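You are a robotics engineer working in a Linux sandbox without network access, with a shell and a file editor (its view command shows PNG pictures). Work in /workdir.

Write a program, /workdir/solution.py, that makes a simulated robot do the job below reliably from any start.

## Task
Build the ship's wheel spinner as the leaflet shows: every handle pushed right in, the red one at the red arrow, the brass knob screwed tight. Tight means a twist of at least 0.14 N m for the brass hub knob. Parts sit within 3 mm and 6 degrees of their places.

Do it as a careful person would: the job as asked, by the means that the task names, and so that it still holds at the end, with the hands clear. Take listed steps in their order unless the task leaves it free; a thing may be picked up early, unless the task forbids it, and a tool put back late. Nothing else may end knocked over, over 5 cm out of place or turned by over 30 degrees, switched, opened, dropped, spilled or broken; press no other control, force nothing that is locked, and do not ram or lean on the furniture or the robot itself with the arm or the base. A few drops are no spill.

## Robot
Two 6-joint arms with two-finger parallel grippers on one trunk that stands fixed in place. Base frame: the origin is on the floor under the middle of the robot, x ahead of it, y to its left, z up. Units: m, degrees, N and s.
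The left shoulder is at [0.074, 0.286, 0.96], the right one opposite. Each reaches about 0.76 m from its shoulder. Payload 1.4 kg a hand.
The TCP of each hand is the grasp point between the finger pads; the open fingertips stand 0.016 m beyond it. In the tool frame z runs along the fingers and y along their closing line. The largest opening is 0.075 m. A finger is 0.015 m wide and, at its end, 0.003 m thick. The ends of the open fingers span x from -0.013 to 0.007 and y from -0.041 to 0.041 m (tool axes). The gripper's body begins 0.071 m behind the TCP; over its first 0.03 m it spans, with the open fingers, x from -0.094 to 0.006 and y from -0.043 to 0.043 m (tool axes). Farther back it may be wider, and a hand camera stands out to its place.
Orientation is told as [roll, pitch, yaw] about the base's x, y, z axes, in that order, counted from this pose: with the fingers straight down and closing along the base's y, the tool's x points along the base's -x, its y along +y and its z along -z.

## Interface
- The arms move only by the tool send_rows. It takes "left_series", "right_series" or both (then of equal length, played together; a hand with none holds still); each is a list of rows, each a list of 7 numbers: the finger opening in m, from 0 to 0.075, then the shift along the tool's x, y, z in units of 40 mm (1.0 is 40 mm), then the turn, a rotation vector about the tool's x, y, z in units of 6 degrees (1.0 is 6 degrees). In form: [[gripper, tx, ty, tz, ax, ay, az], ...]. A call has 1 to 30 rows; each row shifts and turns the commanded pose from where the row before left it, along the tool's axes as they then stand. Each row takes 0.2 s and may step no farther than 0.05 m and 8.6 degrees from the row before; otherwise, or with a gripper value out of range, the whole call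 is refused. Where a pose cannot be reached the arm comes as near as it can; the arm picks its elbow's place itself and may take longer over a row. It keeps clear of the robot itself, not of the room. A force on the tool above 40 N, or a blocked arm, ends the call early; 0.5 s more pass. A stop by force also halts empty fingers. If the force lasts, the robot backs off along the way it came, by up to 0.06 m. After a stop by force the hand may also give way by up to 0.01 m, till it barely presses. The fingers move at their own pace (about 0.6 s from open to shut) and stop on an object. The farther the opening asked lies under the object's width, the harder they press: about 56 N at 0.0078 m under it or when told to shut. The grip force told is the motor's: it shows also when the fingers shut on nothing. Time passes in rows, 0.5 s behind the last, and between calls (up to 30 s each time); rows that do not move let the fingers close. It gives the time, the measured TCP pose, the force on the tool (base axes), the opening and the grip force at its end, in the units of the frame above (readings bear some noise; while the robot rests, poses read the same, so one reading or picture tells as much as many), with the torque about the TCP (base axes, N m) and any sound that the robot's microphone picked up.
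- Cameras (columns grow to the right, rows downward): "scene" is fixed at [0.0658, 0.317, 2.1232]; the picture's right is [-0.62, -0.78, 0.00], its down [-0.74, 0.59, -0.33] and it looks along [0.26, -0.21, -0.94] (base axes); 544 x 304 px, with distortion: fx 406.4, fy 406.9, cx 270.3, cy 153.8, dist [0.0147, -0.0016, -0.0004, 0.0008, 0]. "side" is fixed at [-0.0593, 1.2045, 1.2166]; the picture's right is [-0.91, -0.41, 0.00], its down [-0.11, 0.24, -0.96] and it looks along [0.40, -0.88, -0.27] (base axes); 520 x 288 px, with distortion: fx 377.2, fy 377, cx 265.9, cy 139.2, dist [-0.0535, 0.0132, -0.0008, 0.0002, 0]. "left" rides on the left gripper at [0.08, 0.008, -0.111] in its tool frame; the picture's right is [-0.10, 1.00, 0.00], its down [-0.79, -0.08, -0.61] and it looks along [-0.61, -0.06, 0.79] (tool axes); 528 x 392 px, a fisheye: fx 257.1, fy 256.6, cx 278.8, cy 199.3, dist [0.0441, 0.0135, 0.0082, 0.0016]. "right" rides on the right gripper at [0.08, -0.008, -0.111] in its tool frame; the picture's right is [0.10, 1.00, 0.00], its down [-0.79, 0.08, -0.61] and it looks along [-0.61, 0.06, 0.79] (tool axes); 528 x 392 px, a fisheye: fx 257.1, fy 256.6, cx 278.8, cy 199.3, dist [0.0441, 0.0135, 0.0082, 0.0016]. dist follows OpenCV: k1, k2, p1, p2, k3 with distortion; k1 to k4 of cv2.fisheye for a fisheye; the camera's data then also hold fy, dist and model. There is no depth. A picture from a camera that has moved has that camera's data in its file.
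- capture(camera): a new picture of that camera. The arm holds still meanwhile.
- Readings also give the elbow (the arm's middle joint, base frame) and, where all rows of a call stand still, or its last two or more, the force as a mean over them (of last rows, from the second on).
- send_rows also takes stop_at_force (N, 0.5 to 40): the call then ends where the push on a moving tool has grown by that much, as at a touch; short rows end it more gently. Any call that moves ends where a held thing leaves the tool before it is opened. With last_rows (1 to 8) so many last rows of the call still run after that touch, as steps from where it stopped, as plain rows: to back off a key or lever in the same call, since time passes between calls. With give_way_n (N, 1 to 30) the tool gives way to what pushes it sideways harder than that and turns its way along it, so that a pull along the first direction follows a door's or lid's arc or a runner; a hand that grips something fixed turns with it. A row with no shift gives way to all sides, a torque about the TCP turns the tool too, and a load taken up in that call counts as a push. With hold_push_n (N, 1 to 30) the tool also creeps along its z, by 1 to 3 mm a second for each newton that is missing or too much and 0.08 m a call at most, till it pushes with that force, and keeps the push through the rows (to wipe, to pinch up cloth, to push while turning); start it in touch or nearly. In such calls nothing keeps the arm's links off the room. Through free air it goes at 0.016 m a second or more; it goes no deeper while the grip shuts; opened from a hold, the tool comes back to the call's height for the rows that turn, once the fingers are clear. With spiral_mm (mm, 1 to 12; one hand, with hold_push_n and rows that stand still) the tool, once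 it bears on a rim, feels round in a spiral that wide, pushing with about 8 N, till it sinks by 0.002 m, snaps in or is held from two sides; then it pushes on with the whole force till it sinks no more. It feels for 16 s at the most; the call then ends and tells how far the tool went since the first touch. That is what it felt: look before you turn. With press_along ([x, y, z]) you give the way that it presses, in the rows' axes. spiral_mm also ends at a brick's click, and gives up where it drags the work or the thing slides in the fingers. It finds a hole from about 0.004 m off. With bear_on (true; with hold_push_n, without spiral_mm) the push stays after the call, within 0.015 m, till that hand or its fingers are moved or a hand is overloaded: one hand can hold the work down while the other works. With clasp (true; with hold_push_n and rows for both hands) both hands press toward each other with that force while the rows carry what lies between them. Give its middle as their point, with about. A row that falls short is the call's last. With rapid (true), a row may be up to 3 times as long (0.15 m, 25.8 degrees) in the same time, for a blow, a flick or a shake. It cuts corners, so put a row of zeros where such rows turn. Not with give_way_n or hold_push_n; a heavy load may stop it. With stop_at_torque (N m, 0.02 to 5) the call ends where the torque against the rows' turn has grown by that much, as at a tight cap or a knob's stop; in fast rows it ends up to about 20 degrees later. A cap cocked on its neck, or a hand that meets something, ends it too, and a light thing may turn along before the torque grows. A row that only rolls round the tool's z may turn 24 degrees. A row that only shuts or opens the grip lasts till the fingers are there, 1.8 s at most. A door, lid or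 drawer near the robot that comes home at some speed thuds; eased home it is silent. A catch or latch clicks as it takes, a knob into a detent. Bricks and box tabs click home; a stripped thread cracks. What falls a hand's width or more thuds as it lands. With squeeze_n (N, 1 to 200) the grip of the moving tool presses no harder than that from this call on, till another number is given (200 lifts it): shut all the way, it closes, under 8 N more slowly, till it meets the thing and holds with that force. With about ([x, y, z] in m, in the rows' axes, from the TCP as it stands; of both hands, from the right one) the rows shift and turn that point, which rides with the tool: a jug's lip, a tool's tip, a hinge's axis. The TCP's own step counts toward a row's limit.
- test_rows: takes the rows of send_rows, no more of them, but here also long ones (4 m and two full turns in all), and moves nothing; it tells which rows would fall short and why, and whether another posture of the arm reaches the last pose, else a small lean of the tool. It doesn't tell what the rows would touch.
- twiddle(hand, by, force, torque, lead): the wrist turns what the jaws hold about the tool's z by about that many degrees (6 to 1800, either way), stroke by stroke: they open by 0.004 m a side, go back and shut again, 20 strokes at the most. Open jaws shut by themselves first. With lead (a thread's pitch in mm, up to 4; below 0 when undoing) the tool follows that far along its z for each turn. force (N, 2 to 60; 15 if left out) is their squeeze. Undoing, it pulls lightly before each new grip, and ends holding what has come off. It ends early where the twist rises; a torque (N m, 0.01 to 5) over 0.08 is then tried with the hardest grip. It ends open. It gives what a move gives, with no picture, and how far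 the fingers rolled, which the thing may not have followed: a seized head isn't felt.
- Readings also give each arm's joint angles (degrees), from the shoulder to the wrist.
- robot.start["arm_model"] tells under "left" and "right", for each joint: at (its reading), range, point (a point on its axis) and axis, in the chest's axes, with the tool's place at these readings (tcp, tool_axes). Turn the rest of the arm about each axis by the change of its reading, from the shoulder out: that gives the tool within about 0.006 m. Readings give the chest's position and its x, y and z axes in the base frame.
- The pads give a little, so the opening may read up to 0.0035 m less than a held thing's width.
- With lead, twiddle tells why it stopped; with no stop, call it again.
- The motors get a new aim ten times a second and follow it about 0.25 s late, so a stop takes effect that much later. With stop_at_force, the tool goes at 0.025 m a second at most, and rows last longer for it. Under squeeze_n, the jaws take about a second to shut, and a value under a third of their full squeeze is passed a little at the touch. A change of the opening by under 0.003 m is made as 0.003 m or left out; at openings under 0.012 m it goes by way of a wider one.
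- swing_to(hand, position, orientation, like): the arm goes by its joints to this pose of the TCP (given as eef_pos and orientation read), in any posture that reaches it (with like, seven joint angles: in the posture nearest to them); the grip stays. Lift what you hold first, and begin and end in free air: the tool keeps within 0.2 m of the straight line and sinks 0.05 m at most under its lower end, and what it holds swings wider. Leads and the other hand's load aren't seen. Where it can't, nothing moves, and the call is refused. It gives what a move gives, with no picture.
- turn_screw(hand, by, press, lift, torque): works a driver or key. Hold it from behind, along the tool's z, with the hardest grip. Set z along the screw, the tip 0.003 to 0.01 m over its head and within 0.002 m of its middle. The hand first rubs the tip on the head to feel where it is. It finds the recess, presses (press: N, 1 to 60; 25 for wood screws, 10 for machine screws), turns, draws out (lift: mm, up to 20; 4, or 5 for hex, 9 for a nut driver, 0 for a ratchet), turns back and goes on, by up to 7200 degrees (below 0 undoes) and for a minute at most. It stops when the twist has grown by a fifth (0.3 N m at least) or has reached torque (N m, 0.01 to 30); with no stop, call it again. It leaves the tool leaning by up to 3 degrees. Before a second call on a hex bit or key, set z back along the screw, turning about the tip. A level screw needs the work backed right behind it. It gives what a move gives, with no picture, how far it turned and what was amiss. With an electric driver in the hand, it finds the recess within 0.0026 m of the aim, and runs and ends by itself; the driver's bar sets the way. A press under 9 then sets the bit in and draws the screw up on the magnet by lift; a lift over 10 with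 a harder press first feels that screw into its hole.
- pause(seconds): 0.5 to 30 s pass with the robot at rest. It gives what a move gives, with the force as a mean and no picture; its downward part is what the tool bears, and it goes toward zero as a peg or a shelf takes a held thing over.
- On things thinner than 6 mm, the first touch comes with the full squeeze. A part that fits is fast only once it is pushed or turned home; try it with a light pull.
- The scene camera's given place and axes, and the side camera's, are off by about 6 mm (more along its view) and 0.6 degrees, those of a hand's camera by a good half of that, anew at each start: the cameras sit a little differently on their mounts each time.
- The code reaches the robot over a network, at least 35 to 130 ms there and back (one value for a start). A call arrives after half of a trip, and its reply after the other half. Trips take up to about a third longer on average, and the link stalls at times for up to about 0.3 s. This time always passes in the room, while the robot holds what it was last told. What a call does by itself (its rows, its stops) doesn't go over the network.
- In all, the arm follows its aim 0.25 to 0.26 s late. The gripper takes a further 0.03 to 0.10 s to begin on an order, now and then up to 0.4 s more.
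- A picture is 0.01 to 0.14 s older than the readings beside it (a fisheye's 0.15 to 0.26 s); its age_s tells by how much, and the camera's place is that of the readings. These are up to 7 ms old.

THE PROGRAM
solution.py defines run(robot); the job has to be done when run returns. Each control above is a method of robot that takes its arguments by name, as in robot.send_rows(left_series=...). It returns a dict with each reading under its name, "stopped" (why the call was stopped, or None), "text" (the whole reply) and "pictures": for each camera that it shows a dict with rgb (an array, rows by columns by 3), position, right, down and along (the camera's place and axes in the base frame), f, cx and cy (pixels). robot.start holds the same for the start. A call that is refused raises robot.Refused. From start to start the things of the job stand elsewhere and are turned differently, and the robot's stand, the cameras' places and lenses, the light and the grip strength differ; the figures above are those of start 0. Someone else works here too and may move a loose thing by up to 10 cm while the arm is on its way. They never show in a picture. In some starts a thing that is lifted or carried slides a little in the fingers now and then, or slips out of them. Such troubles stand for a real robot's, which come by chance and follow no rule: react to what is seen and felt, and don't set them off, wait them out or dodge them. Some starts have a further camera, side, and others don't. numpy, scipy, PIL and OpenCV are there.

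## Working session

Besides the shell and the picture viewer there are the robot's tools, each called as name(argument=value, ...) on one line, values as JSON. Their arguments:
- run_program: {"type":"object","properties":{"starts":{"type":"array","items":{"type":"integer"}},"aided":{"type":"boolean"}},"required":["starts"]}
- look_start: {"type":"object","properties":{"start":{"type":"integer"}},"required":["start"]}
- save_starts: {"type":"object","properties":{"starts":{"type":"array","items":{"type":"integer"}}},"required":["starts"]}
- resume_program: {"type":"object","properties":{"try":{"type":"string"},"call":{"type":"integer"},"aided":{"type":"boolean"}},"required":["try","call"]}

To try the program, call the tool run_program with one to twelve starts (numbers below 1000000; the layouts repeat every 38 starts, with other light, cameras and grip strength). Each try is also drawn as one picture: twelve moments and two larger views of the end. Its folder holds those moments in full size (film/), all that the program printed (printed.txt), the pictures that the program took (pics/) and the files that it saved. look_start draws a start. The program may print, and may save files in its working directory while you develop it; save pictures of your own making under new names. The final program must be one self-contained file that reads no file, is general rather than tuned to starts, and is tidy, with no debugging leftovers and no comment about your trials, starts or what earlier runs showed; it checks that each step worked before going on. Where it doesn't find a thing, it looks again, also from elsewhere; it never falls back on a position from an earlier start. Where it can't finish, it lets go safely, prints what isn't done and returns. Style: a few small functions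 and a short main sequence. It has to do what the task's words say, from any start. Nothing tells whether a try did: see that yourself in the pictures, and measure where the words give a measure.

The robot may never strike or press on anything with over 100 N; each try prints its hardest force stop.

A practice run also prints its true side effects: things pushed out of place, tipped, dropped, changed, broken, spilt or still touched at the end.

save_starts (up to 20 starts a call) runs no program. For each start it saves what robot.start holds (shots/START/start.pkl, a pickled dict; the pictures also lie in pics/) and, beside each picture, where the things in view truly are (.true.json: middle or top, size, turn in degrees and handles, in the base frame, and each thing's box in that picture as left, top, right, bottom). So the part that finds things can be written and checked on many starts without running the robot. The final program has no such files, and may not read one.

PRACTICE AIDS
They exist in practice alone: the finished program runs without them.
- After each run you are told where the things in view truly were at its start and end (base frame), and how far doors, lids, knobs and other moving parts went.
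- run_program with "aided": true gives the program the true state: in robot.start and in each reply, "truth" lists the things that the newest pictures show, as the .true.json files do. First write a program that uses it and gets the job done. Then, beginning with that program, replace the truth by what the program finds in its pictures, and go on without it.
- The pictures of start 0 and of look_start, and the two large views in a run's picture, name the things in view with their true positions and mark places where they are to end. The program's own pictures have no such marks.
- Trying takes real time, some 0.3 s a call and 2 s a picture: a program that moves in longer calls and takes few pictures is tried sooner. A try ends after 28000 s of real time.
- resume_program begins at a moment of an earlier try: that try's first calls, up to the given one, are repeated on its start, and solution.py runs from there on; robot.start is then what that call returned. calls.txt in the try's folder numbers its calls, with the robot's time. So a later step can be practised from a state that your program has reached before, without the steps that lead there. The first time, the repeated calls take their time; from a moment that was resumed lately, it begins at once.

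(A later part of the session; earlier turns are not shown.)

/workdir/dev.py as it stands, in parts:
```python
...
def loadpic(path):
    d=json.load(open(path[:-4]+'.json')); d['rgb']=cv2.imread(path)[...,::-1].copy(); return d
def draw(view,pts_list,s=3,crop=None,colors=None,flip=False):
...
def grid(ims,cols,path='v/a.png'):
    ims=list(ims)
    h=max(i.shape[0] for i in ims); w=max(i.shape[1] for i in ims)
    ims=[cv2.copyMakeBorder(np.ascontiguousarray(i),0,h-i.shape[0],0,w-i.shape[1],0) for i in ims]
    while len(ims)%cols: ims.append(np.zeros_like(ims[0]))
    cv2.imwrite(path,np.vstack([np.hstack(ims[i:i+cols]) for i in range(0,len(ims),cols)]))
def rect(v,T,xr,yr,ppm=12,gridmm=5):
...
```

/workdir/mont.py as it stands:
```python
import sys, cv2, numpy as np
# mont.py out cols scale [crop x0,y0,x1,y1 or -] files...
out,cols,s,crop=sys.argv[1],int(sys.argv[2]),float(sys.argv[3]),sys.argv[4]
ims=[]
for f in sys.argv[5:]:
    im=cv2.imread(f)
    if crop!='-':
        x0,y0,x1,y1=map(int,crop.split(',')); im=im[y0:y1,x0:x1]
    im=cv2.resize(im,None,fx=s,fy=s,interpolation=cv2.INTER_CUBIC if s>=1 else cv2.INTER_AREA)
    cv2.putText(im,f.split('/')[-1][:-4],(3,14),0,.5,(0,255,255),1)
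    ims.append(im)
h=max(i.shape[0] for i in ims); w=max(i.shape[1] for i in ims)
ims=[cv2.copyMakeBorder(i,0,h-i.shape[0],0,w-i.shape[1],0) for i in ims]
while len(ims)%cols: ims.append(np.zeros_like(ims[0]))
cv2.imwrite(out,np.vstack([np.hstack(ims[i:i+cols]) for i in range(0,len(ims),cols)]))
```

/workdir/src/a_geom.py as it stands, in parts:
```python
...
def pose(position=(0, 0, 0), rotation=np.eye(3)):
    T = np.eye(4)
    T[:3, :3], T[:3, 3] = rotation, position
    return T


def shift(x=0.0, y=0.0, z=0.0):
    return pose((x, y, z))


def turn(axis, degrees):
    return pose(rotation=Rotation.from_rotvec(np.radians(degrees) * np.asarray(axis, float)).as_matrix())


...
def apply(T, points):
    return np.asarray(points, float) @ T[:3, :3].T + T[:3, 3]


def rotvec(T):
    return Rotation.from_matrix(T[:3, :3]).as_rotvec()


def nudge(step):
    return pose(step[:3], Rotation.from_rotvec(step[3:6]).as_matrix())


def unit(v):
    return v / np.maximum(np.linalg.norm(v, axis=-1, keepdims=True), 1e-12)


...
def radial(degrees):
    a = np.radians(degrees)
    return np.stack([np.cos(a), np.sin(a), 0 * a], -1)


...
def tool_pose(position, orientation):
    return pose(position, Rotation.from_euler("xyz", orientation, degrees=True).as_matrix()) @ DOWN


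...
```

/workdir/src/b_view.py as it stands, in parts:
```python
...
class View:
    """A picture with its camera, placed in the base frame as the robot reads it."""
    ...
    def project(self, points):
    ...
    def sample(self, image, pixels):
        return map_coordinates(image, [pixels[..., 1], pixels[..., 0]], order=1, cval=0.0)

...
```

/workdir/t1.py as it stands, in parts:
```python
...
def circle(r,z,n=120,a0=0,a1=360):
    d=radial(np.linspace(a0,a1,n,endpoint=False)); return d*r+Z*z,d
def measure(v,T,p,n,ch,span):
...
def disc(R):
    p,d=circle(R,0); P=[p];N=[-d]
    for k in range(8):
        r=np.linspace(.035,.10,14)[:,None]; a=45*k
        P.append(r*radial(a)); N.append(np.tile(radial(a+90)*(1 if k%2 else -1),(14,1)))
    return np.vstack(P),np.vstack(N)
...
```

View /workdir/v/a.png

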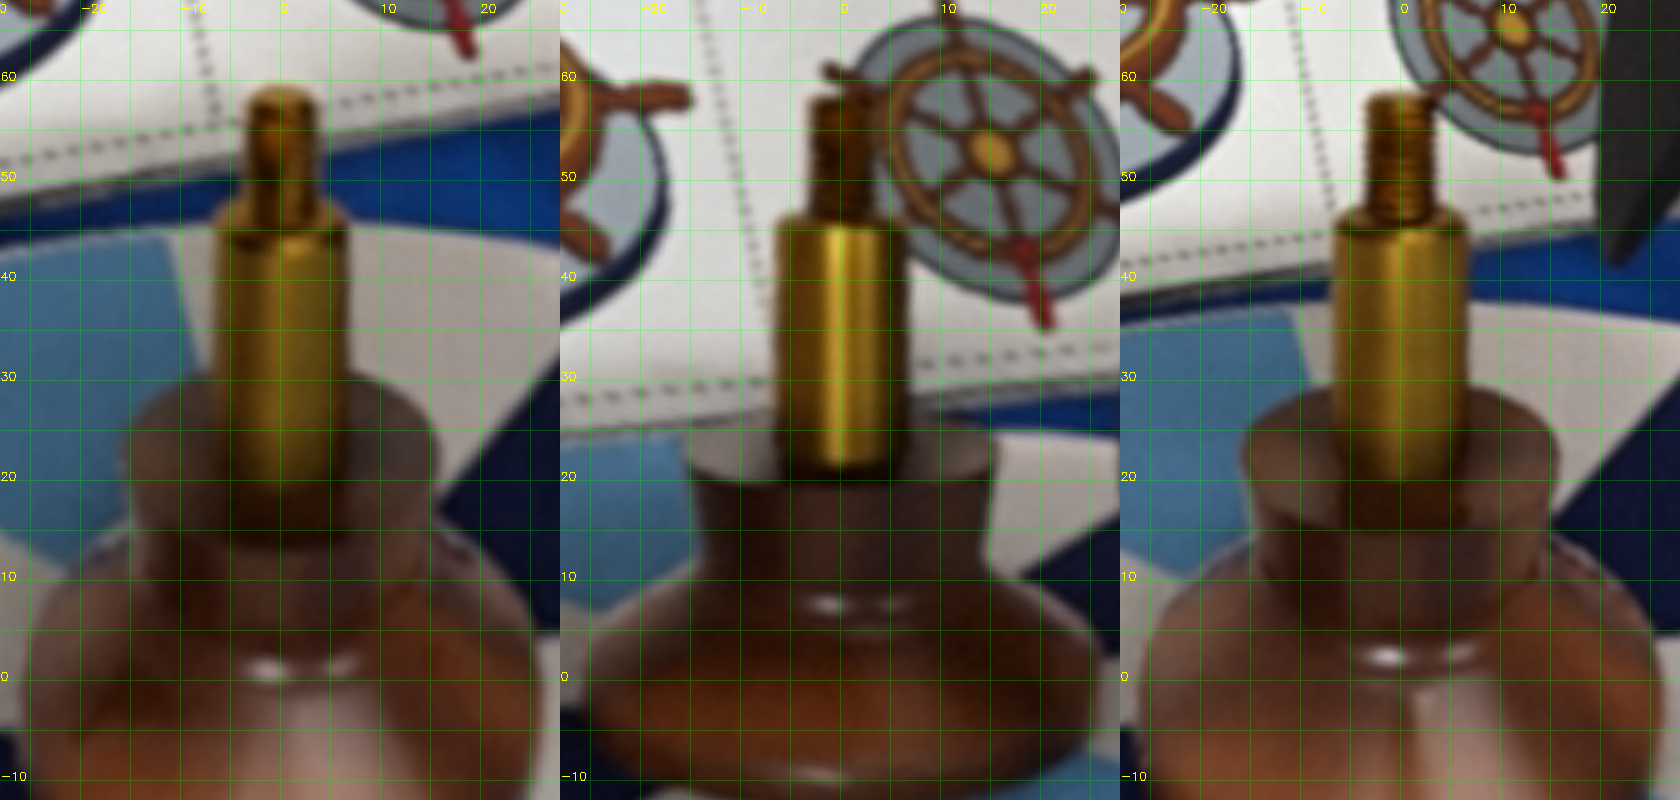

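```bash
cd /workdir; cat > t3.py <<'E'
exec(open('t1.py').read().split("if __name__")[0])
def fit(v,T,p,n,ch,spans,prior=None):
    for span in spans:
        uv,nn,ok=measure(v,T,p,n,ch,span)
        res=lambda x:np.r_[np.sum((v.project(apply(T@nudge(x),p))-uv)*nn,1)[ok],x*1e-1]
        r=least_squares(res,np.zeros(6),loss='cauchy',f_scale=span/6,x_scale=[.001]*3+[.01]*3)
        T=T@nudge(r.x)
    return T,ok.sum(),np.median(abs(r.fun))
if __name__=='__main__':
    v=View(loadpic(P+'030_left.png'))
    T=shift(.52,.087,.78)@turn(Z,-11)
    T,n,e=fit(v,T,*disc(.109),v.rgb[...,0],(25,15,8,4,2,2)); print(T[:3,3],np.degrees(rotvec(T)),n,e)
    W=T@inv(shift(.515,.097,.776)@turn(Z,-84+72))@shift(.475,.397,.791)@turn(Z,-86)
    ims=[rect(v,W,(-100,100),(-100,100),4,10)]
    out={}
    for f in ['034','037','040','044','047']:
        v=View(loadpic(P+f+'_left.png'))
        T=W.copy()
        p1,d=circle(.074,0,100,15,345);p2,_=circle(.081,0,100,15,345)
        p=np.vstack([p1,p2]);n=np.vstack([d,-d])
        ch=v.rgb[...,1]*2-v.rgb[...,2]*2
        T,n,e=fit(v,T,p,n,ch,(15,8,4,4,2,2)); print(f,T[:3,3],np.degrees(rotvec(T)),n,e)
        out[f]=T
        if f in('037','040','044'): ims.append(rect(v,T,(-100,100),(-100,100),4,10))
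    grid(ims,2); pickle.dump(out,open('wheel5.pkl','wb'))
E
python3 t3.py
```

```text
[0.5441 0.0947 0.7879] [ -2.326   -3.3728 -11.395 ] 219 0.17096664026204725
034 [0.4699 0.3976 0.8123] [  0.2907   3.7673 -33.3329] 75 0.3650559768665854
037 [0.475  0.404  0.8013] [  -6.1717   -4.4724 -105.0731] 76 0.32571430702907517
040 [0.3537 0.5278 0.887 ] [ 26.3346  32.5646 161.4765] 2 4.6163158561603285e-05
044 [0.3805 0.4649 0.862 ] [  1.8183  -6.4819 -65.9179] 8 0.01978771956142289
047 [0.3792 0.3759 0.8831] [-15.7819   2.282  -35.9238] 8 0.008902873770819664
```

View /workdir/v/a.png

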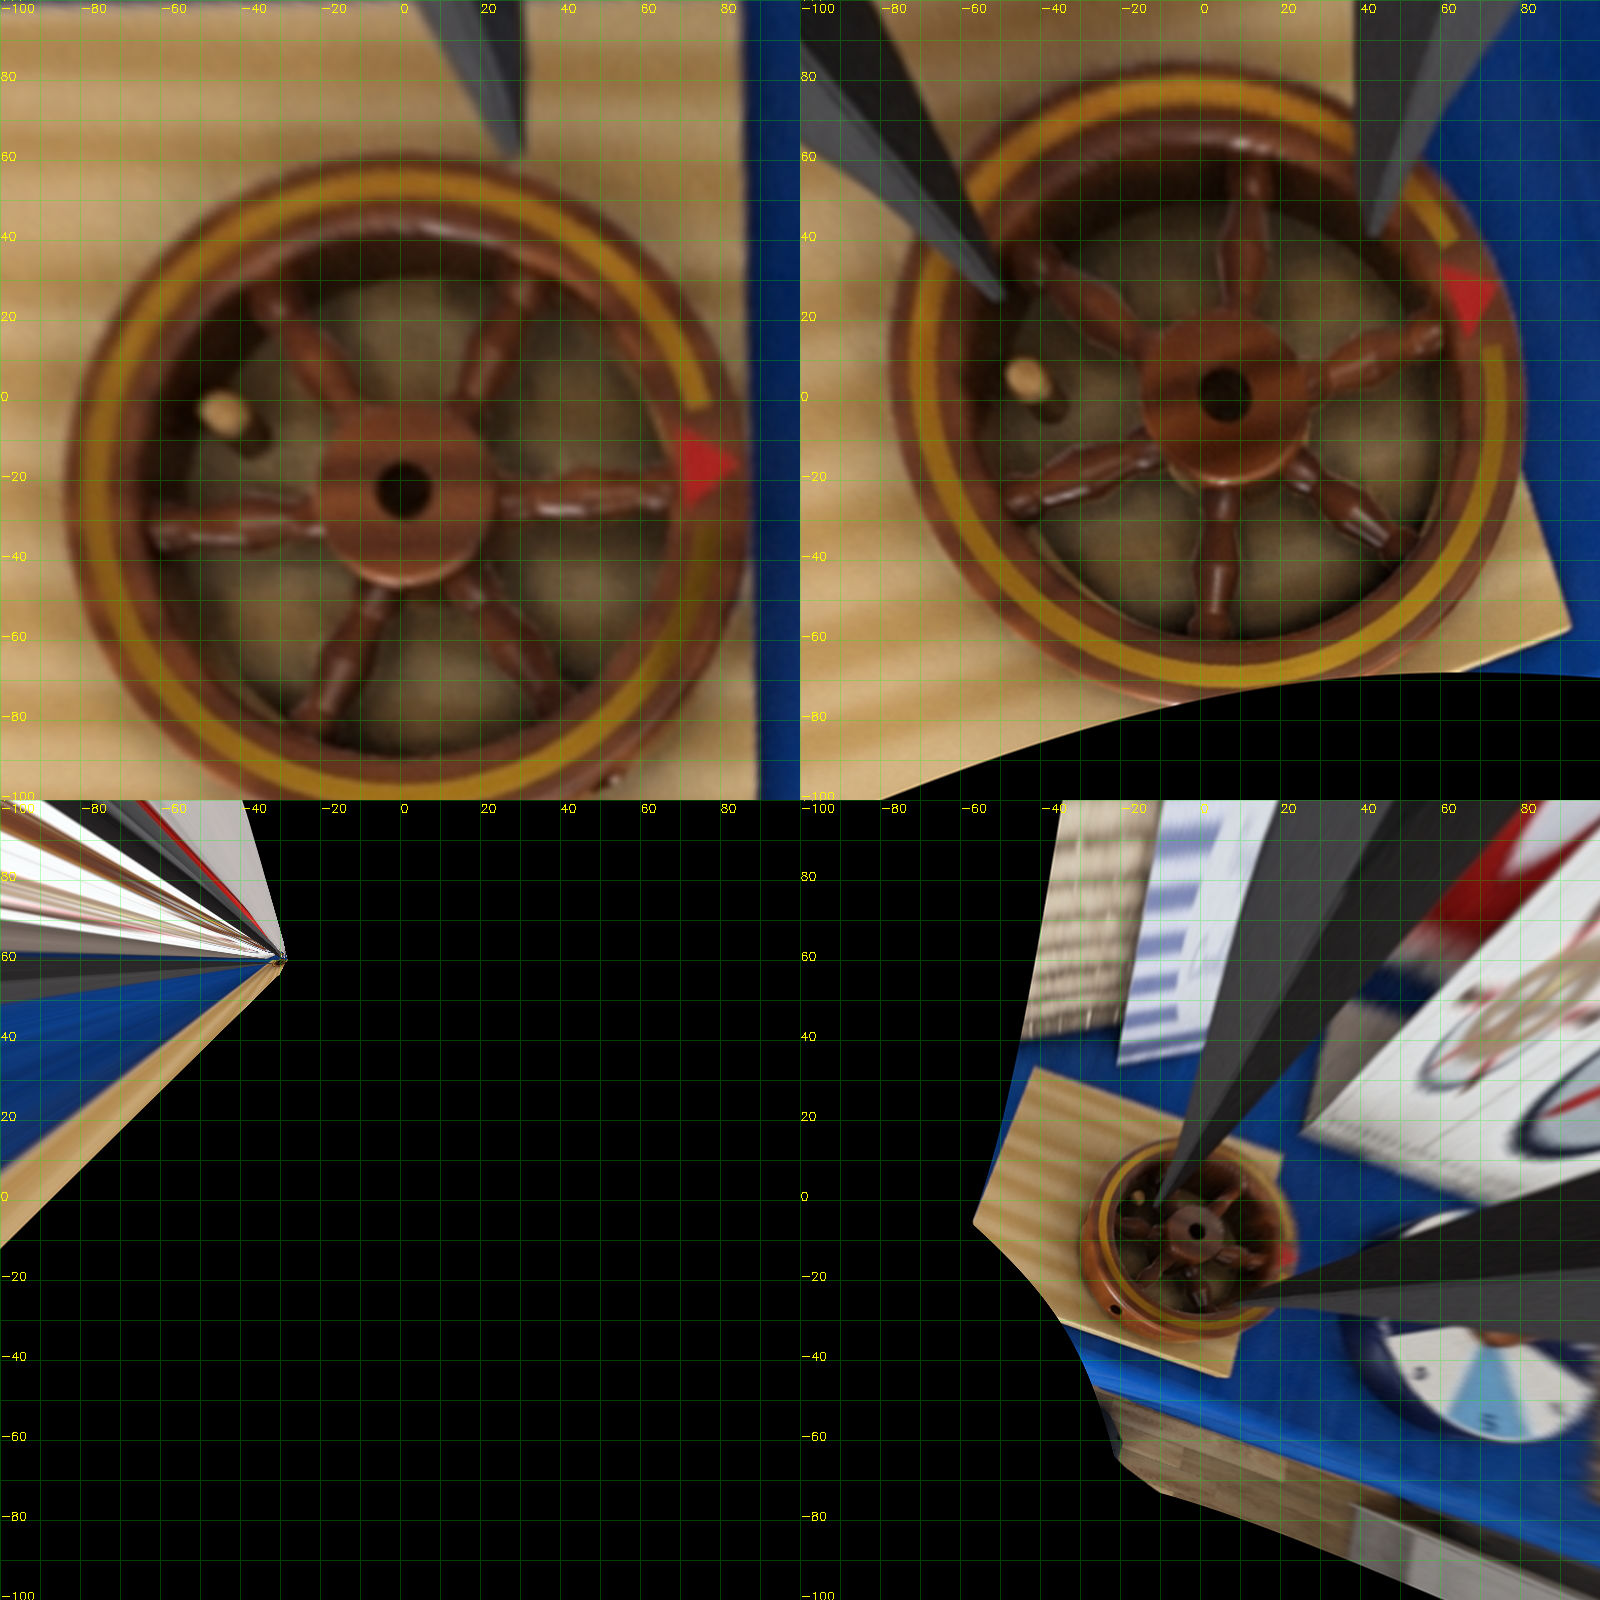

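```bash
cd /workdir; cat > solution.py <<'E'
import numpy as np, pickle, time
def run(robot):
    log=[]
    def go(h,p,o,cams):
        try:
            r=robot.swing_to(hand=h,position=list(p),orientation=list(o))
        except robot.Refused as e:
            print('refused',p,o,e); return
        if cams: r=robot.pause(seconds=.5)
        for c in cams:
            r=robot.capture(camera=c); log.append(r)
    L=['left'];R=['right']
    go('left',[.58,.13,.9],[0,-45,0],[])
    for w in (.075,.05,.03,.015,0):
        r=robot.send_rows(left_series=[[w,0,0,0,0,0,0]]*3,right_series=[[w,0,0,0,0,0,0]]*3)
        log.append(robot.capture(camera='left')); log.append(robot.capture(camera='right'))
    r=robot.send_rows(left_series=[[.075,0,0,0,0,0,0]]*3,right_series=[[.03,0,0,0,0,0,0]]*3)
    go('right',[.40,-.08,.90],[0,0,0],[])
    go('left',[.36,.08,.91],[0,-50,-80],L)
    go('right',[.38,-.1,.90],[0,0,90],L)
    pickle.dump(log,open('log.pkl','wb'))
E
```

```text
(no output)
```

run_program(starts=[0])

```text
start 0: the program ran to its end; ended at 17 s after 24 calls; force stops 0; side effects: none; picture: runs/006_start0/film.png
truly, at the start (base frame, m): numbered spinner base middle [0.515, 0.097, 0.797], turned -84.0 degrees; ship wheel middle [0.475, 0.397, 0.78], turned -86.0 degrees; wheel handle middle [0.432, -0.152, 0.788], turned 172.0 degrees; wheel handle middle [0.432, -0.277, 0.788], turned 172.0 degrees; wheel handle middle [0.49, -0.152, 0.788], turned 172.0 degrees; red wheel handle middle [0.49, -0.277, 0.788], turned 172.0 degrees; wheel handle middle [0.548, -0.152, 0.788], turned 172.0 degrees; wheel handle middle [0.548, -0.277, 0.788], turned 172.0 degrees; brass hub knob middle [0.625, -0.181, 0.781], turned -116.0 degrees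; handle board middle [0.512, -0.215, 0.773], turned -90.0 degrees
truly, at the end (base frame, m): numbered spinner base middle [0.515, 0.097, 0.797], turned -84.0 degrees; ship wheel middle [0.475, 0.397, 0.78], turned -86.0 degrees; wheel handle middle [0.432, -0.152, 0.788], turned 172.0 degrees; wheel handle middle [0.432, -0.277, 0.788], turned 172.0 degrees; wheel handle middle [0.49, -0.152, 0.788], turned 172.0 degrees; red wheel handle middle [0.49, -0.277, 0.788], turned 172.0 degrees; wheel handle middle [0.548, -0.152, 0.788], turned 172.0 degrees; wheel handle middle [0.548, -0.277, 0.788], turned 172.0 degrees; brass hub knob middle [0.625, -0.181, 0.781], turned -116.0 degrees; handle board middle [0.512, -0.215, 0.773], turned -90.0 degrees; spinner leaflet middle [0.77, 0.08, 0.893], turned -90.0 degrees; wheel board middle [0.499, 0.446, 0.771], turned -89.0 degrees; striped menu card middle [0.727, -0.354, 0.799], turned -121.0 degrees
```

```bash
cd /workdir; R=$(ls -d runs/*|tail -1); cat $R/printed.txt; P=$R/pics; F=($(ls $P/*_left.png | tail -n +2)); echo ${F[@]}; python3 mont.py v/a.png 3 1.6 80,130,480,392 ${F[@]:0:5} $(ls $P/*_right.png | tail -n 1);  python3 mont.py v/b.png 2 1.7 - ${F[@]:5:2}
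```

```text
runs/006_start0/pics/003_left.png runs/006_start0/pics/006_left.png runs/006_start0/pics/010_left.png runs/006_start0/pics/013_left.png runs/006_start0/pics/016_left.png runs/006_start0/pics/023_left.png runs/006_start0/pics/027_left.png
```

View /workdir/v/a.png

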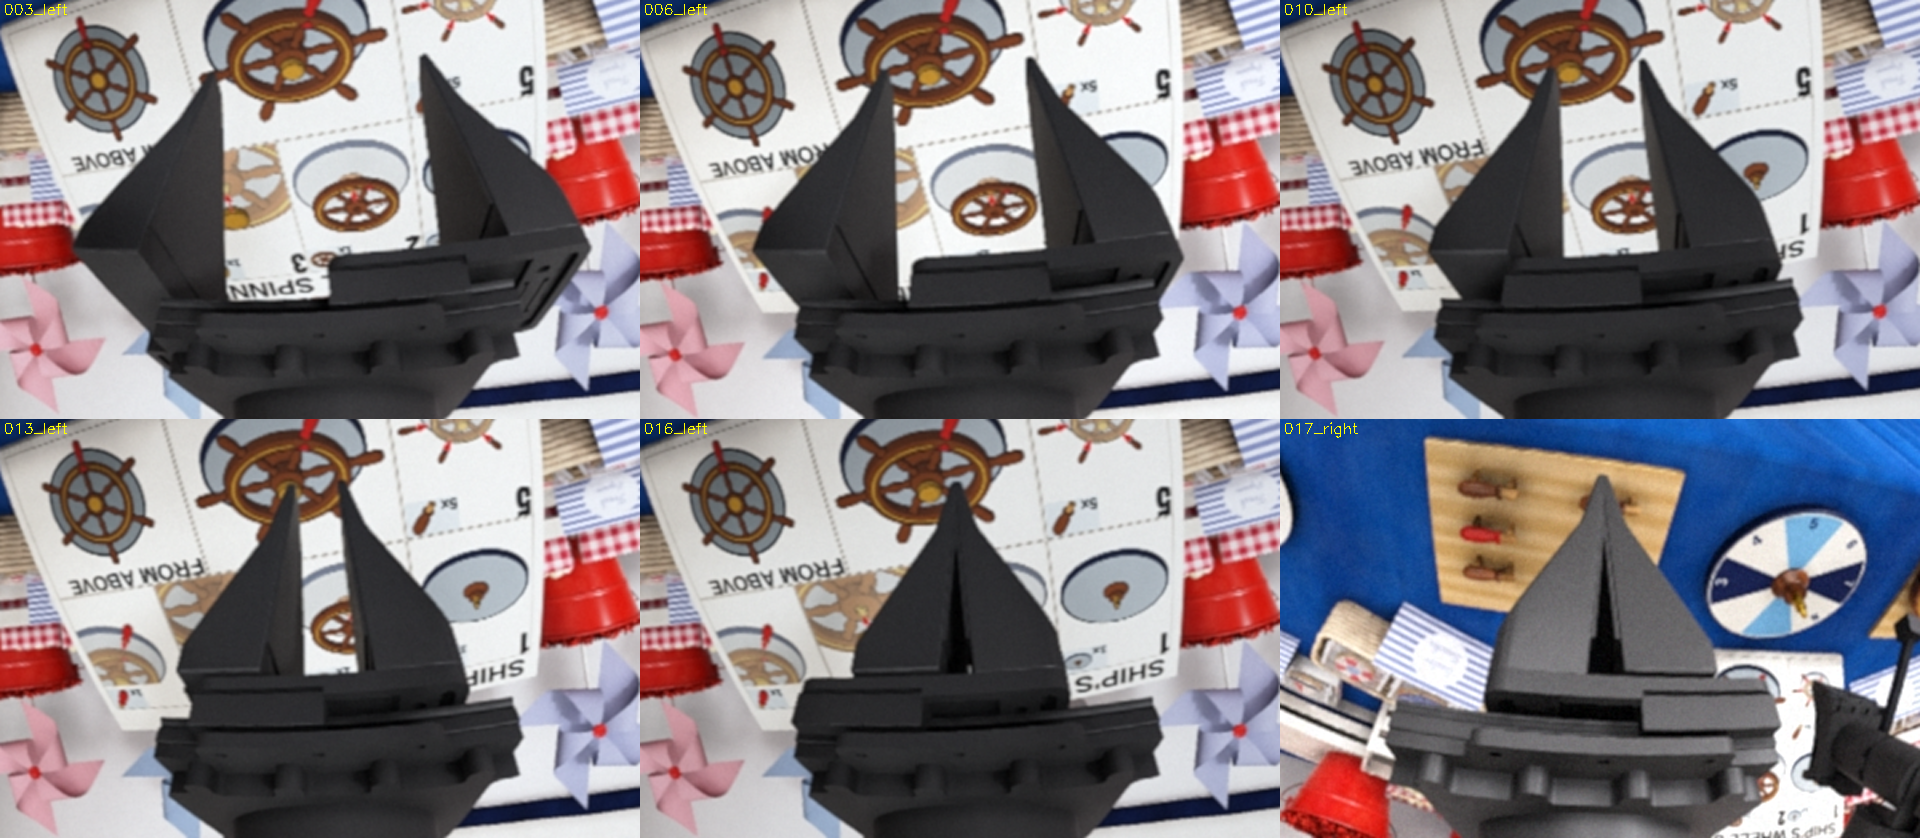

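View /workdir/v/b.png

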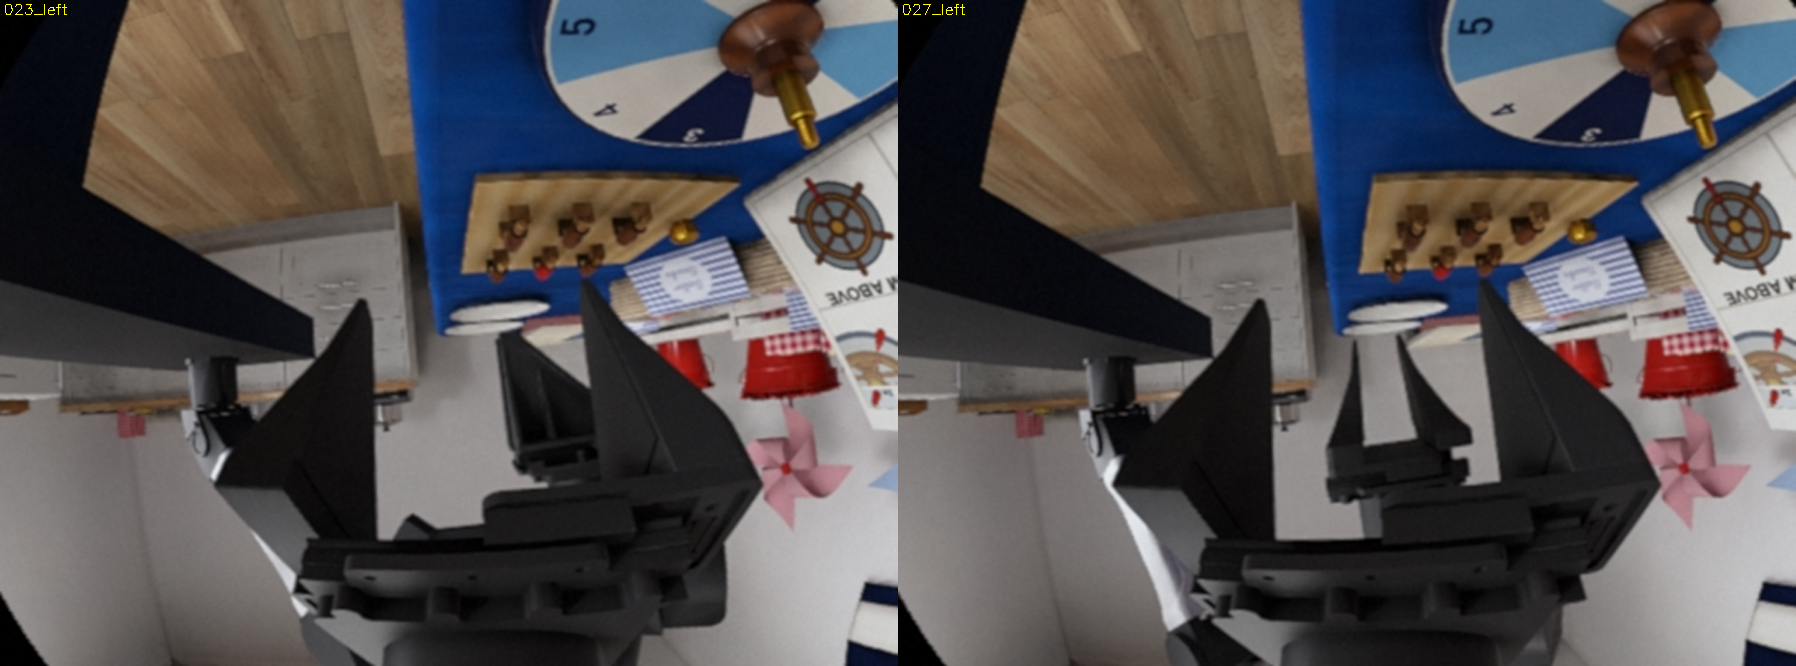

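```bash
cd /workdir; cat > t4.py <<'E'
exec(open('dev.py').read())
L=pickle.load(open('runs/006_start0/log.pkl','rb'))
def tool(r,h): return tool_pose(r[h+'_eef_pos'],r[h+'_orientation'])
ims=[]
r=L[-2]; v=View(r['pictures']['left'])
T=tool(r,'right')@shift(0,.015,0)@turn(X,-90)
ims.append(rect(v,T,(-100,50),(-50,110),4,10))
r=L[0]; v=View(r['pictures']['left']); print(inv(tool(r,'left'))@v.pose)
w=r['left_gripper_width']/2
ims.append(rect(v,tool(r,'left')@shift(0,w,0)@turn(X,-90),(-100,50),(-50,110),4,10))
ims.append(rect(v,tool(r,'left')@shift(0,-w,0)@turn(X,-90),(-100,50),(-50,110),4,10))
r=L[4]; v=View(r['pictures']['left'])
ims.append(rect(v,tool(r,'left')@shift(0.005,0,0)@turn(X,-90)@turn(Y,90),(-75,75),(-50,110),4,10))
r=L[5]; v=View(r['pictures']['right']);print(inv(tool(r,'right'))@v.pose)
ims.append(rect(v,tool(r,'right')@shift(0.005,0,0)@turn(X,-90)@turn(Y,90),(-75,75),(-50,110),4,10))
grid([np.clip(i*1.5,0,255).astype(np.uint8) for i in ims],3)
E
python3 t4.py
```

```text
Traceback (most recent call last):
  File "/workdir/t4.py", line 6, in <module>
    T=tool(r,'right')@shift(0,.015,0)@turn(X,-90)
      ~~~~^^^^^^^^^^^
  File "/workdir/t4.py", line 3, in tool
    def tool(r,h): return tool_pose(r[h+'_eef_pos'],r[h+'_orientation'])
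                                    ~^^^^^^^^^^^^^^
KeyError: 'right_eef_pos'
```

View /workdir/v/a.png

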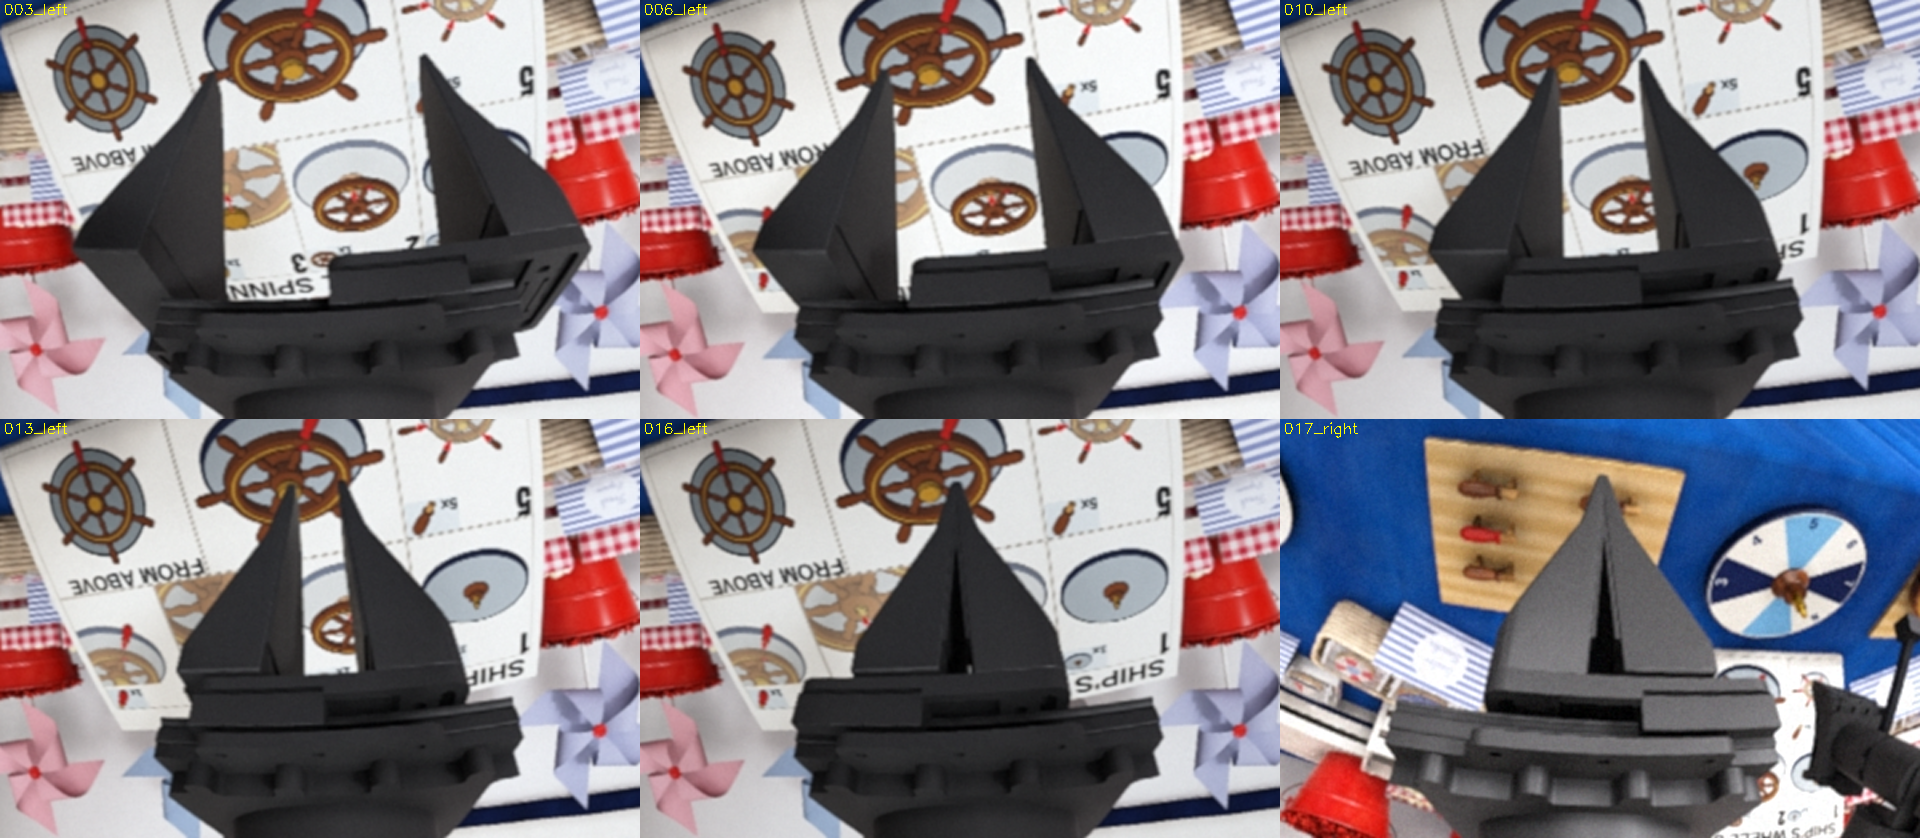

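```bash
cd /workdir; cat > t4.py <<'E'
exec(open('dev.py').read())
L=pickle.load(open('runs/006_start0/log.pkl','rb'))
print(L[0].keys(),L[0]['text'])
S=pickle.load(open('shots/0/start.pkl','rb'))
M={h:inv(tool_pose(S[h+'_eef_pos'],S[h+'_orientation']))@View(S['pictures'][h]).pose for h in('left','right')}
print(M)
ims=[]
r=L[-2]; v=View(r['pictures']['left'])
T=tool_pose([.4,-.08,.9],[0,0,0])@shift(0,.015,0)@turn(X,-90)
ims.append(rect(v,T,(-100,50),(-50,110),4,10))
v=View(L[0]['pictures']['left']); v.pose=M['left']
w=.0375
ims.append(rect(v,shift(0,w,0)@turn(X,-90),(-100,50),(-50,110),4,10))
ims.append(rect(v,shift(0,-w,0)@turn(X,-90),(-100,50),(-50,110),4,10))
v=View(L[4]['pictures']['left']); v.pose=M['left']
ims.append(rect(v,shift(0.005,0,0)@turn(X,-90)@turn(Y,90),(-75,75),(-50,110),4,10))
v=View(L[5]['pictures']['right']);v.pose=M['right']
ims.append(rect(v,shift(0.005,0,0)@turn(X,-90)@turn(Y,90),(-75,75),(-50,110),4,10))
grid([np.clip(i*1.5,0,255).astype(np.uint8) for i in ims],3)
E
python3 t4.py
```

```text
dict_keys(['stopped', 'text', 'taken', 'pictures']) taken
{'left': array([[-0.0965, -0.7862, -0.6104,  0.0805],
       [ 0.9953, -0.0765, -0.0588,  0.0083],
       [-0.0005, -0.6133,  0.7899, -0.1103],
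       [ 0.    ,  0.    ,  0.    ,  1.    ]]), 'right': array([[ 0.0989, -0.7857, -0.6106,  0.0816],
       [ 0.9951,  0.0786,  0.06  , -0.0083],
       [ 0.0009, -0.6135,  0.7897, -0.1111],
       [ 0.    ,  0.    ,  0.    ,  1.    ]])}
```

View /workdir/v/a.png

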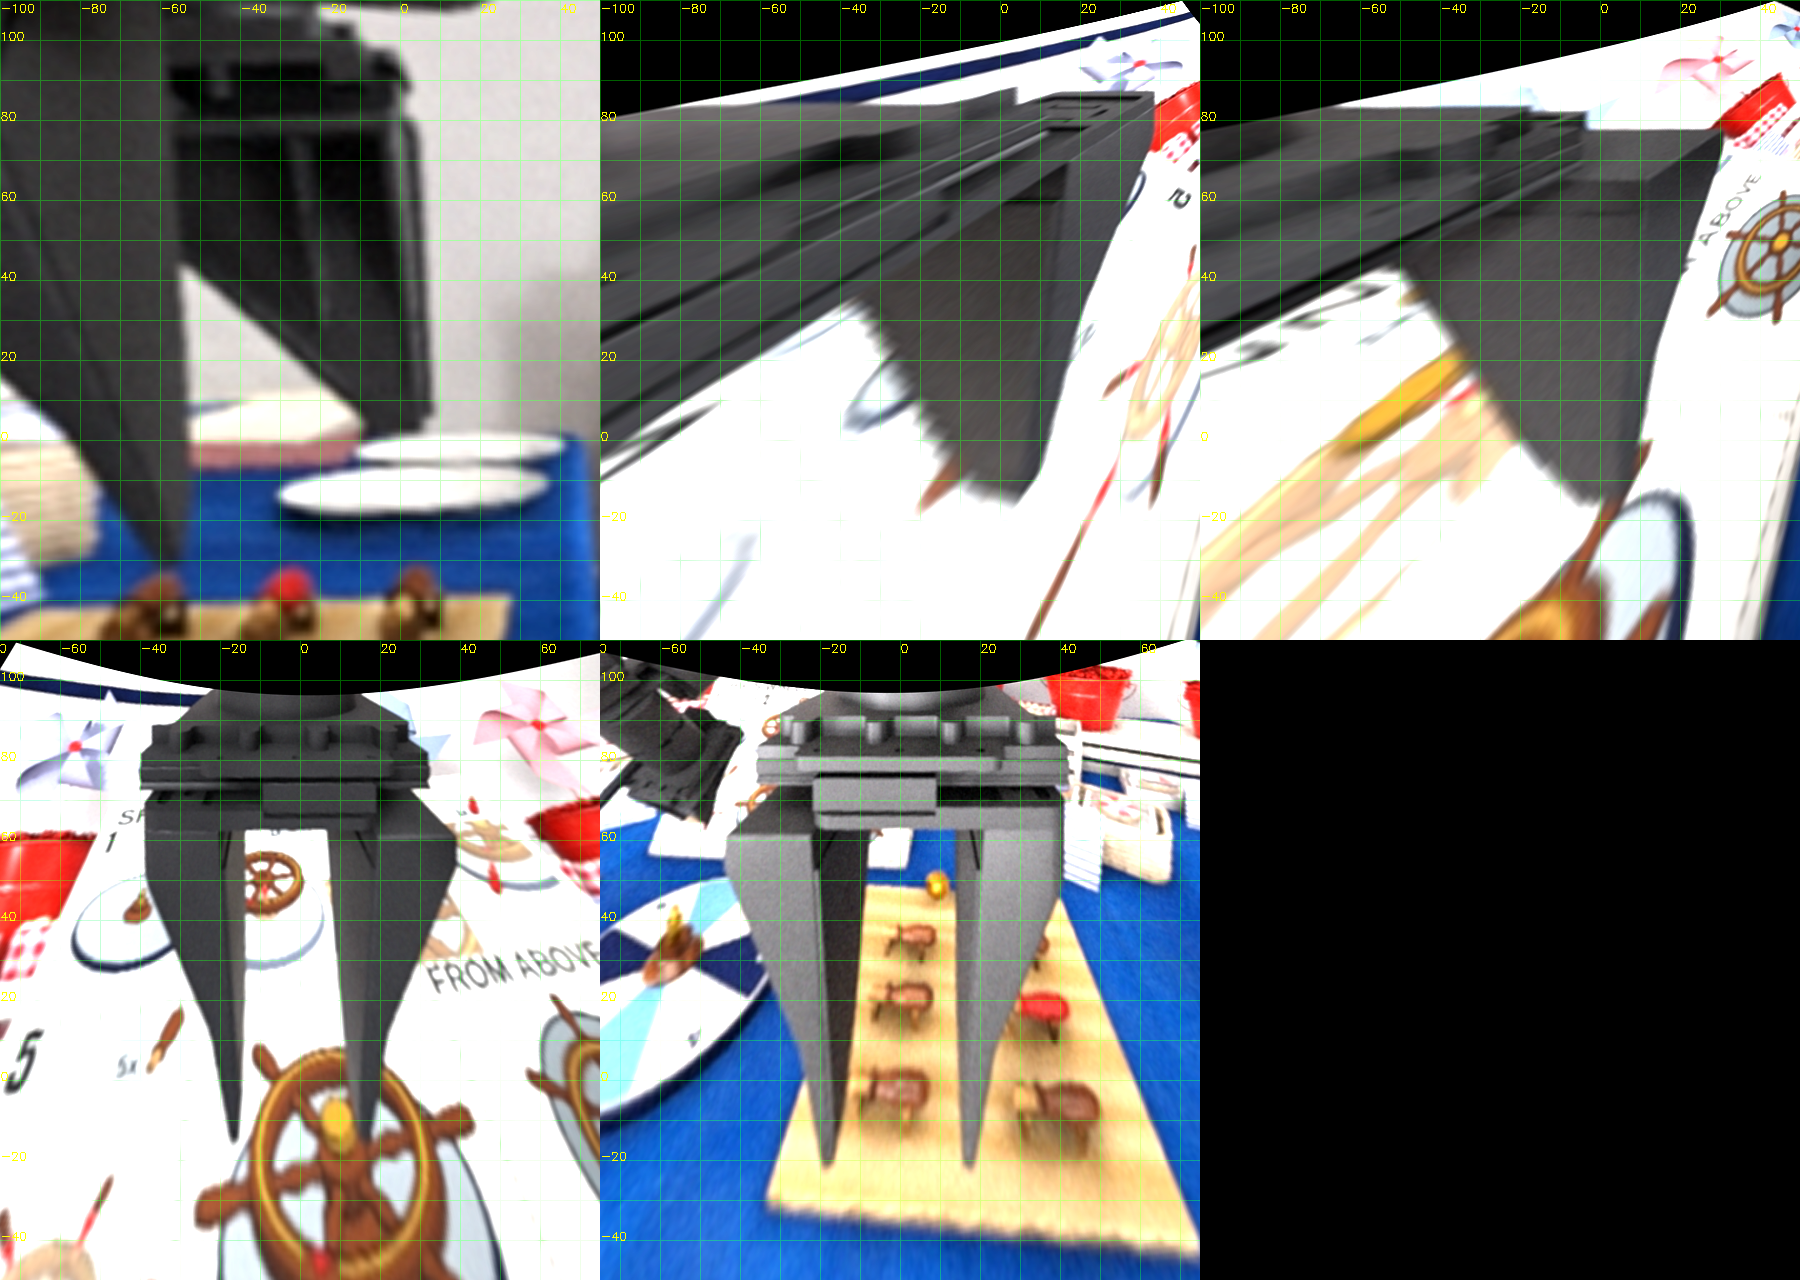

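```bash
cd /workdir; cat > src/c_fit.py <<'E'


def redness(rgb):
    return rgb[..., 0]


def greenness(rgb):
    return rgb[..., 1]


def yellowness(rgb):
    return rgb[..., 1] - rgb[..., 2]


def warmth(rgb):
    return (rgb[..., 0] - rgb[..., 2]) / 2


def brownness(rgb):
    return rgb[..., 0] - 1.3 * rgb[..., 1]


def liveliness(rgb):
    return rgb.max(-1) - rgb.min(-1) / 2


def circle(radius, height=0.0, first=0.0, last=360.0, count=48):
    return radial(np.linspace(first, last, count)) * radius + Z * height


def segment(a, b, count):
    return np.linspace(a, b, count)


def box(low, high):
    return np.stack(np.meshgrid(*zip(low, high)), -1).reshape(-1, 3)


def lathe(profile):
    """Corners of a turned shape about z, from (height, radius) pairs."""
    return np.vstack([circle(r, z, count=37)[:-1] for z, r in profile])


def outline(view, T, corners, gap=3.0):
    """The silhouette of a convex shape, anticlockwise as seen, with a point every `gap` pixels."""
    rays = unit(corners - apply(inv(T), view.pose[:3, 3]))
    ahead = unit(unit(rays).max(0) + unit(rays).min(0))
    right = unit(np.cross(ahead, np.eye(3)[np.argmin(abs(ahead))]))
    flat = rays @ np.column_stack([right, np.cross(right, ahead)]) / np.maximum(rays @ ahead, 0.02)[:, None]
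    order = cv2.convexHull(np.float32(1000 * flat), returnPoints=False).ravel()
    order = np.r_[order, order[0]]
    way = np.r_[0, np.cumsum(np.linalg.norm(np.diff(rays[order], axis=0), axis=1))] * view.focal[0]
    at = np.linspace(0, way[-1], max(int(way[-1] / gap), 12))
    return np.column_stack([np.interp(at, way, c) for c in corners[order].T])


def silhouette(view, T, shapes, margin=0):
    mask = np.zeros(view.clear.shape, np.uint8)
    for corners in shapes:
        pixels = view.project(apply(T, outline(view, T, corners)))
        cv2.fillPoly(mask, [np.round(pixels * 16).astype(np.int32)], 1, shift=4)
    grow = cv2.dilate if margin > 0 else cv2.erode
    return grow(mask, np.ones((2 * abs(margin) + 1,) * 2, np.uint8)).astype(np.float32)


def seek_edges(view, T, lines, span):
    """For each model point the strongest edge across its line.

    A line is (points, colour measure, mask or None); the measure is higher on its left as seen.
    Returns the points, the edges' pixels, their normals, and which points have an edge.
    """
    offsets = np.arange(-span - 2, span + 2.01, 0.5)
    found = []
    for points, measure, free in lines:
        pixels = view.project(apply(T, points))
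        normals = unit(np.gradient(pixels, axis=0))[:, ::-1] * [1, -1]
        across = pixels[:, None] + normals[:, None] * offsets[:, None]
        colours = np.stack([view.sample(view.rgb[..., c], across) for c in range(3)], -1)
        slope = 2 * gaussian_filter1d(measure(colours), 1.5, axis=1, order=1, mode="nearest")
        peak = np.argmax((slope * (1 - 0.4 * (offsets / span) ** 2))[:, 4:-4], axis=1) + 4
        rows = np.arange(len(peak))
        a, b, c = (slope[rows, peak + k] for k in (-1, 0, 1))
        offset = offsets[peak] + 0.5 * np.clip(0.5 * (a - c) / np.minimum(a - 2 * b + c, -1e-6), -2, 2)
        edges = pixels + normals * offset[:, None]
        clear = view.clear if free is None else view.clear * free
        seen = view.sample(clear, pixels) > 0.99
        good = (b > 2.5) & (b > 0.95 * np.maximum(a, c)) & (view.sample(view.clear, edges) > 0.99)
        found.append((points[seen], edges[seen], normals[seen], good[seen]))
    return [np.concatenate(part) for part in zip(*found)]


def fit(view, guess, model, slack, spans=(8, 4, 2, 2)):
    """Moves a model onto the picture's edges.

    `slack` is how far the guess may be off along and about its own axes (m and degrees).
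    Returns the pose and the share of the model's visible edge points that agree with it.
    """
    slack = np.r_[slack[:3], np.radians(slack[3:])]
    step, share = np.zeros(6), 0.0
    for span in spans:
        points, edges, normals, good = seek_edges(view, guess @ nudge(step), model(view, guess @ nudge(step)), span)
        if good.sum() < 10:
            return guess, 0.0

        def misses(s):
            return np.sum((view.project(apply(guess @ nudge(s), points)) - edges) * normals, axis=1)

        for _ in range(6):
            miss = misses(step)
            slopes = np.column_stack([(misses(step + 1e-5 * e) - miss) / 1e-5 for e in np.eye(6)])
            weight = good / (1 + (miss / max(span / 4, 0.5)) ** 2) ** 1.5
            step = step - np.linalg.solve(slopes.T * weight @ slopes + np.diag(slack ** -2),
                                          slopes.T * weight @ miss + step / slack ** 2)
        share = np.sum(good & (abs(misses(step)) < 0.8)) / max(len(good), 20)
    return guess @ nudge(step), share
E
sed -i 's/\[a-b\]_/[a-e]_/' dev.py
cat >> dev.py <<'E'
def overlay(v,T,model,s=3,crop=None,flip=False):
    p,e,n,g=seek_edges(v,T,model(v,T),2)
    uv=v.project(apply(T,p)); m=g&(abs(np.sum((uv-e)*n,1))<.8)
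    return draw(v,[uv[m],uv[~m]],s,crop,flip=flip)
E
cat > t5.py <<'E'
exec(open('dev.py').read())
for h in('left','right'):
    A=[]
    for s in range(38):
        S=pickle.load(open(f'shots/{s}/start.pkl','rb'))
        M=inv(tool_pose(S[h+'_eef_pos'],S[h+'_orientation']))@View(S['pictures'][h]).pose
        A.append(np.r_[M[:3,3],np.degrees(rotvec(M))])
    print(h,np.mean(A,0),np.std(A,0))
P='runs/005_start0/pics/'
F=sorted(glob.glob(P+'*_right.png'))[1:]
B=box((-.12,-.135,-.009),(.12,.135,0))
def board(v,T): return [(outline(v,T,B,4),warmth,None)]
ims=[];out={}
T0=shift(.512,-.215,.769)
for f in F:
    v=View(loadpic(f)); v.clear[300:]=0;v.clear[160:,120:430]=0;v.clear[:3]=0
    T,q=fit(v,T0,board,[.02]*3+[5]*3,(25,16,8,4,2,2)); print(f,T[:3,3],np.degrees(rotvec(T)),q)
    ims.append(overlay(v,T,board,1)); out[f]=T
pickle.dump(out,open('board5.pkl','wb'))
grid(ims,3)
E
python3 t5.py
```

```text
left [  0.0805   0.0079  -0.1103 -28.4387 -31.3776  91.7745] [0.0003 0.0003 0.0002 0.0712 0.063  0.0588]
right [  0.0804  -0.0078  -0.111  -30.5639 -27.7293  81.1002] [0.001  0.001  0.0004 0.0656 0.0576 0.0666]
runs/005_start0/pics/052_right.png [ 0.5123 -0.2122  0.7724] [ 0.4555 -2.1414 -2.5948] 0.9814814814814815
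runs/005_start0/pics/055_right.png [ 0.5141 -0.2127  0.7779] [ 0.7005 -2.532  -2.4324] 1.0
runs/005_start0/pics/059_right.png [ 0.5146 -0.2116  0.7785] [ 2.1625 -2.6345 -2.1071] 0.95
runs/005_start0/pics/062_right.png [ 0.5111 -0.2059  0.7727] [ 2.5099 -2.5499 -2.3244] 0.9411764705882353
runs/005_start0/pics/065_right.png [ 0.511  -0.201   0.7674] [ 2.6057 -3.2042 -2.1713] 0.8914728682170543
runs/005_start0/pics/070_right.png [ 0.5119 -0.215   0.77  ] [ 0.5295  0.0462 -2.5204] 0.8625
runs/005_start0/pics/073_right.png [ 0.5136 -0.2205  0.7717] [-0.0311 -0.4861 -2.2649] 0.9420289855072463
```

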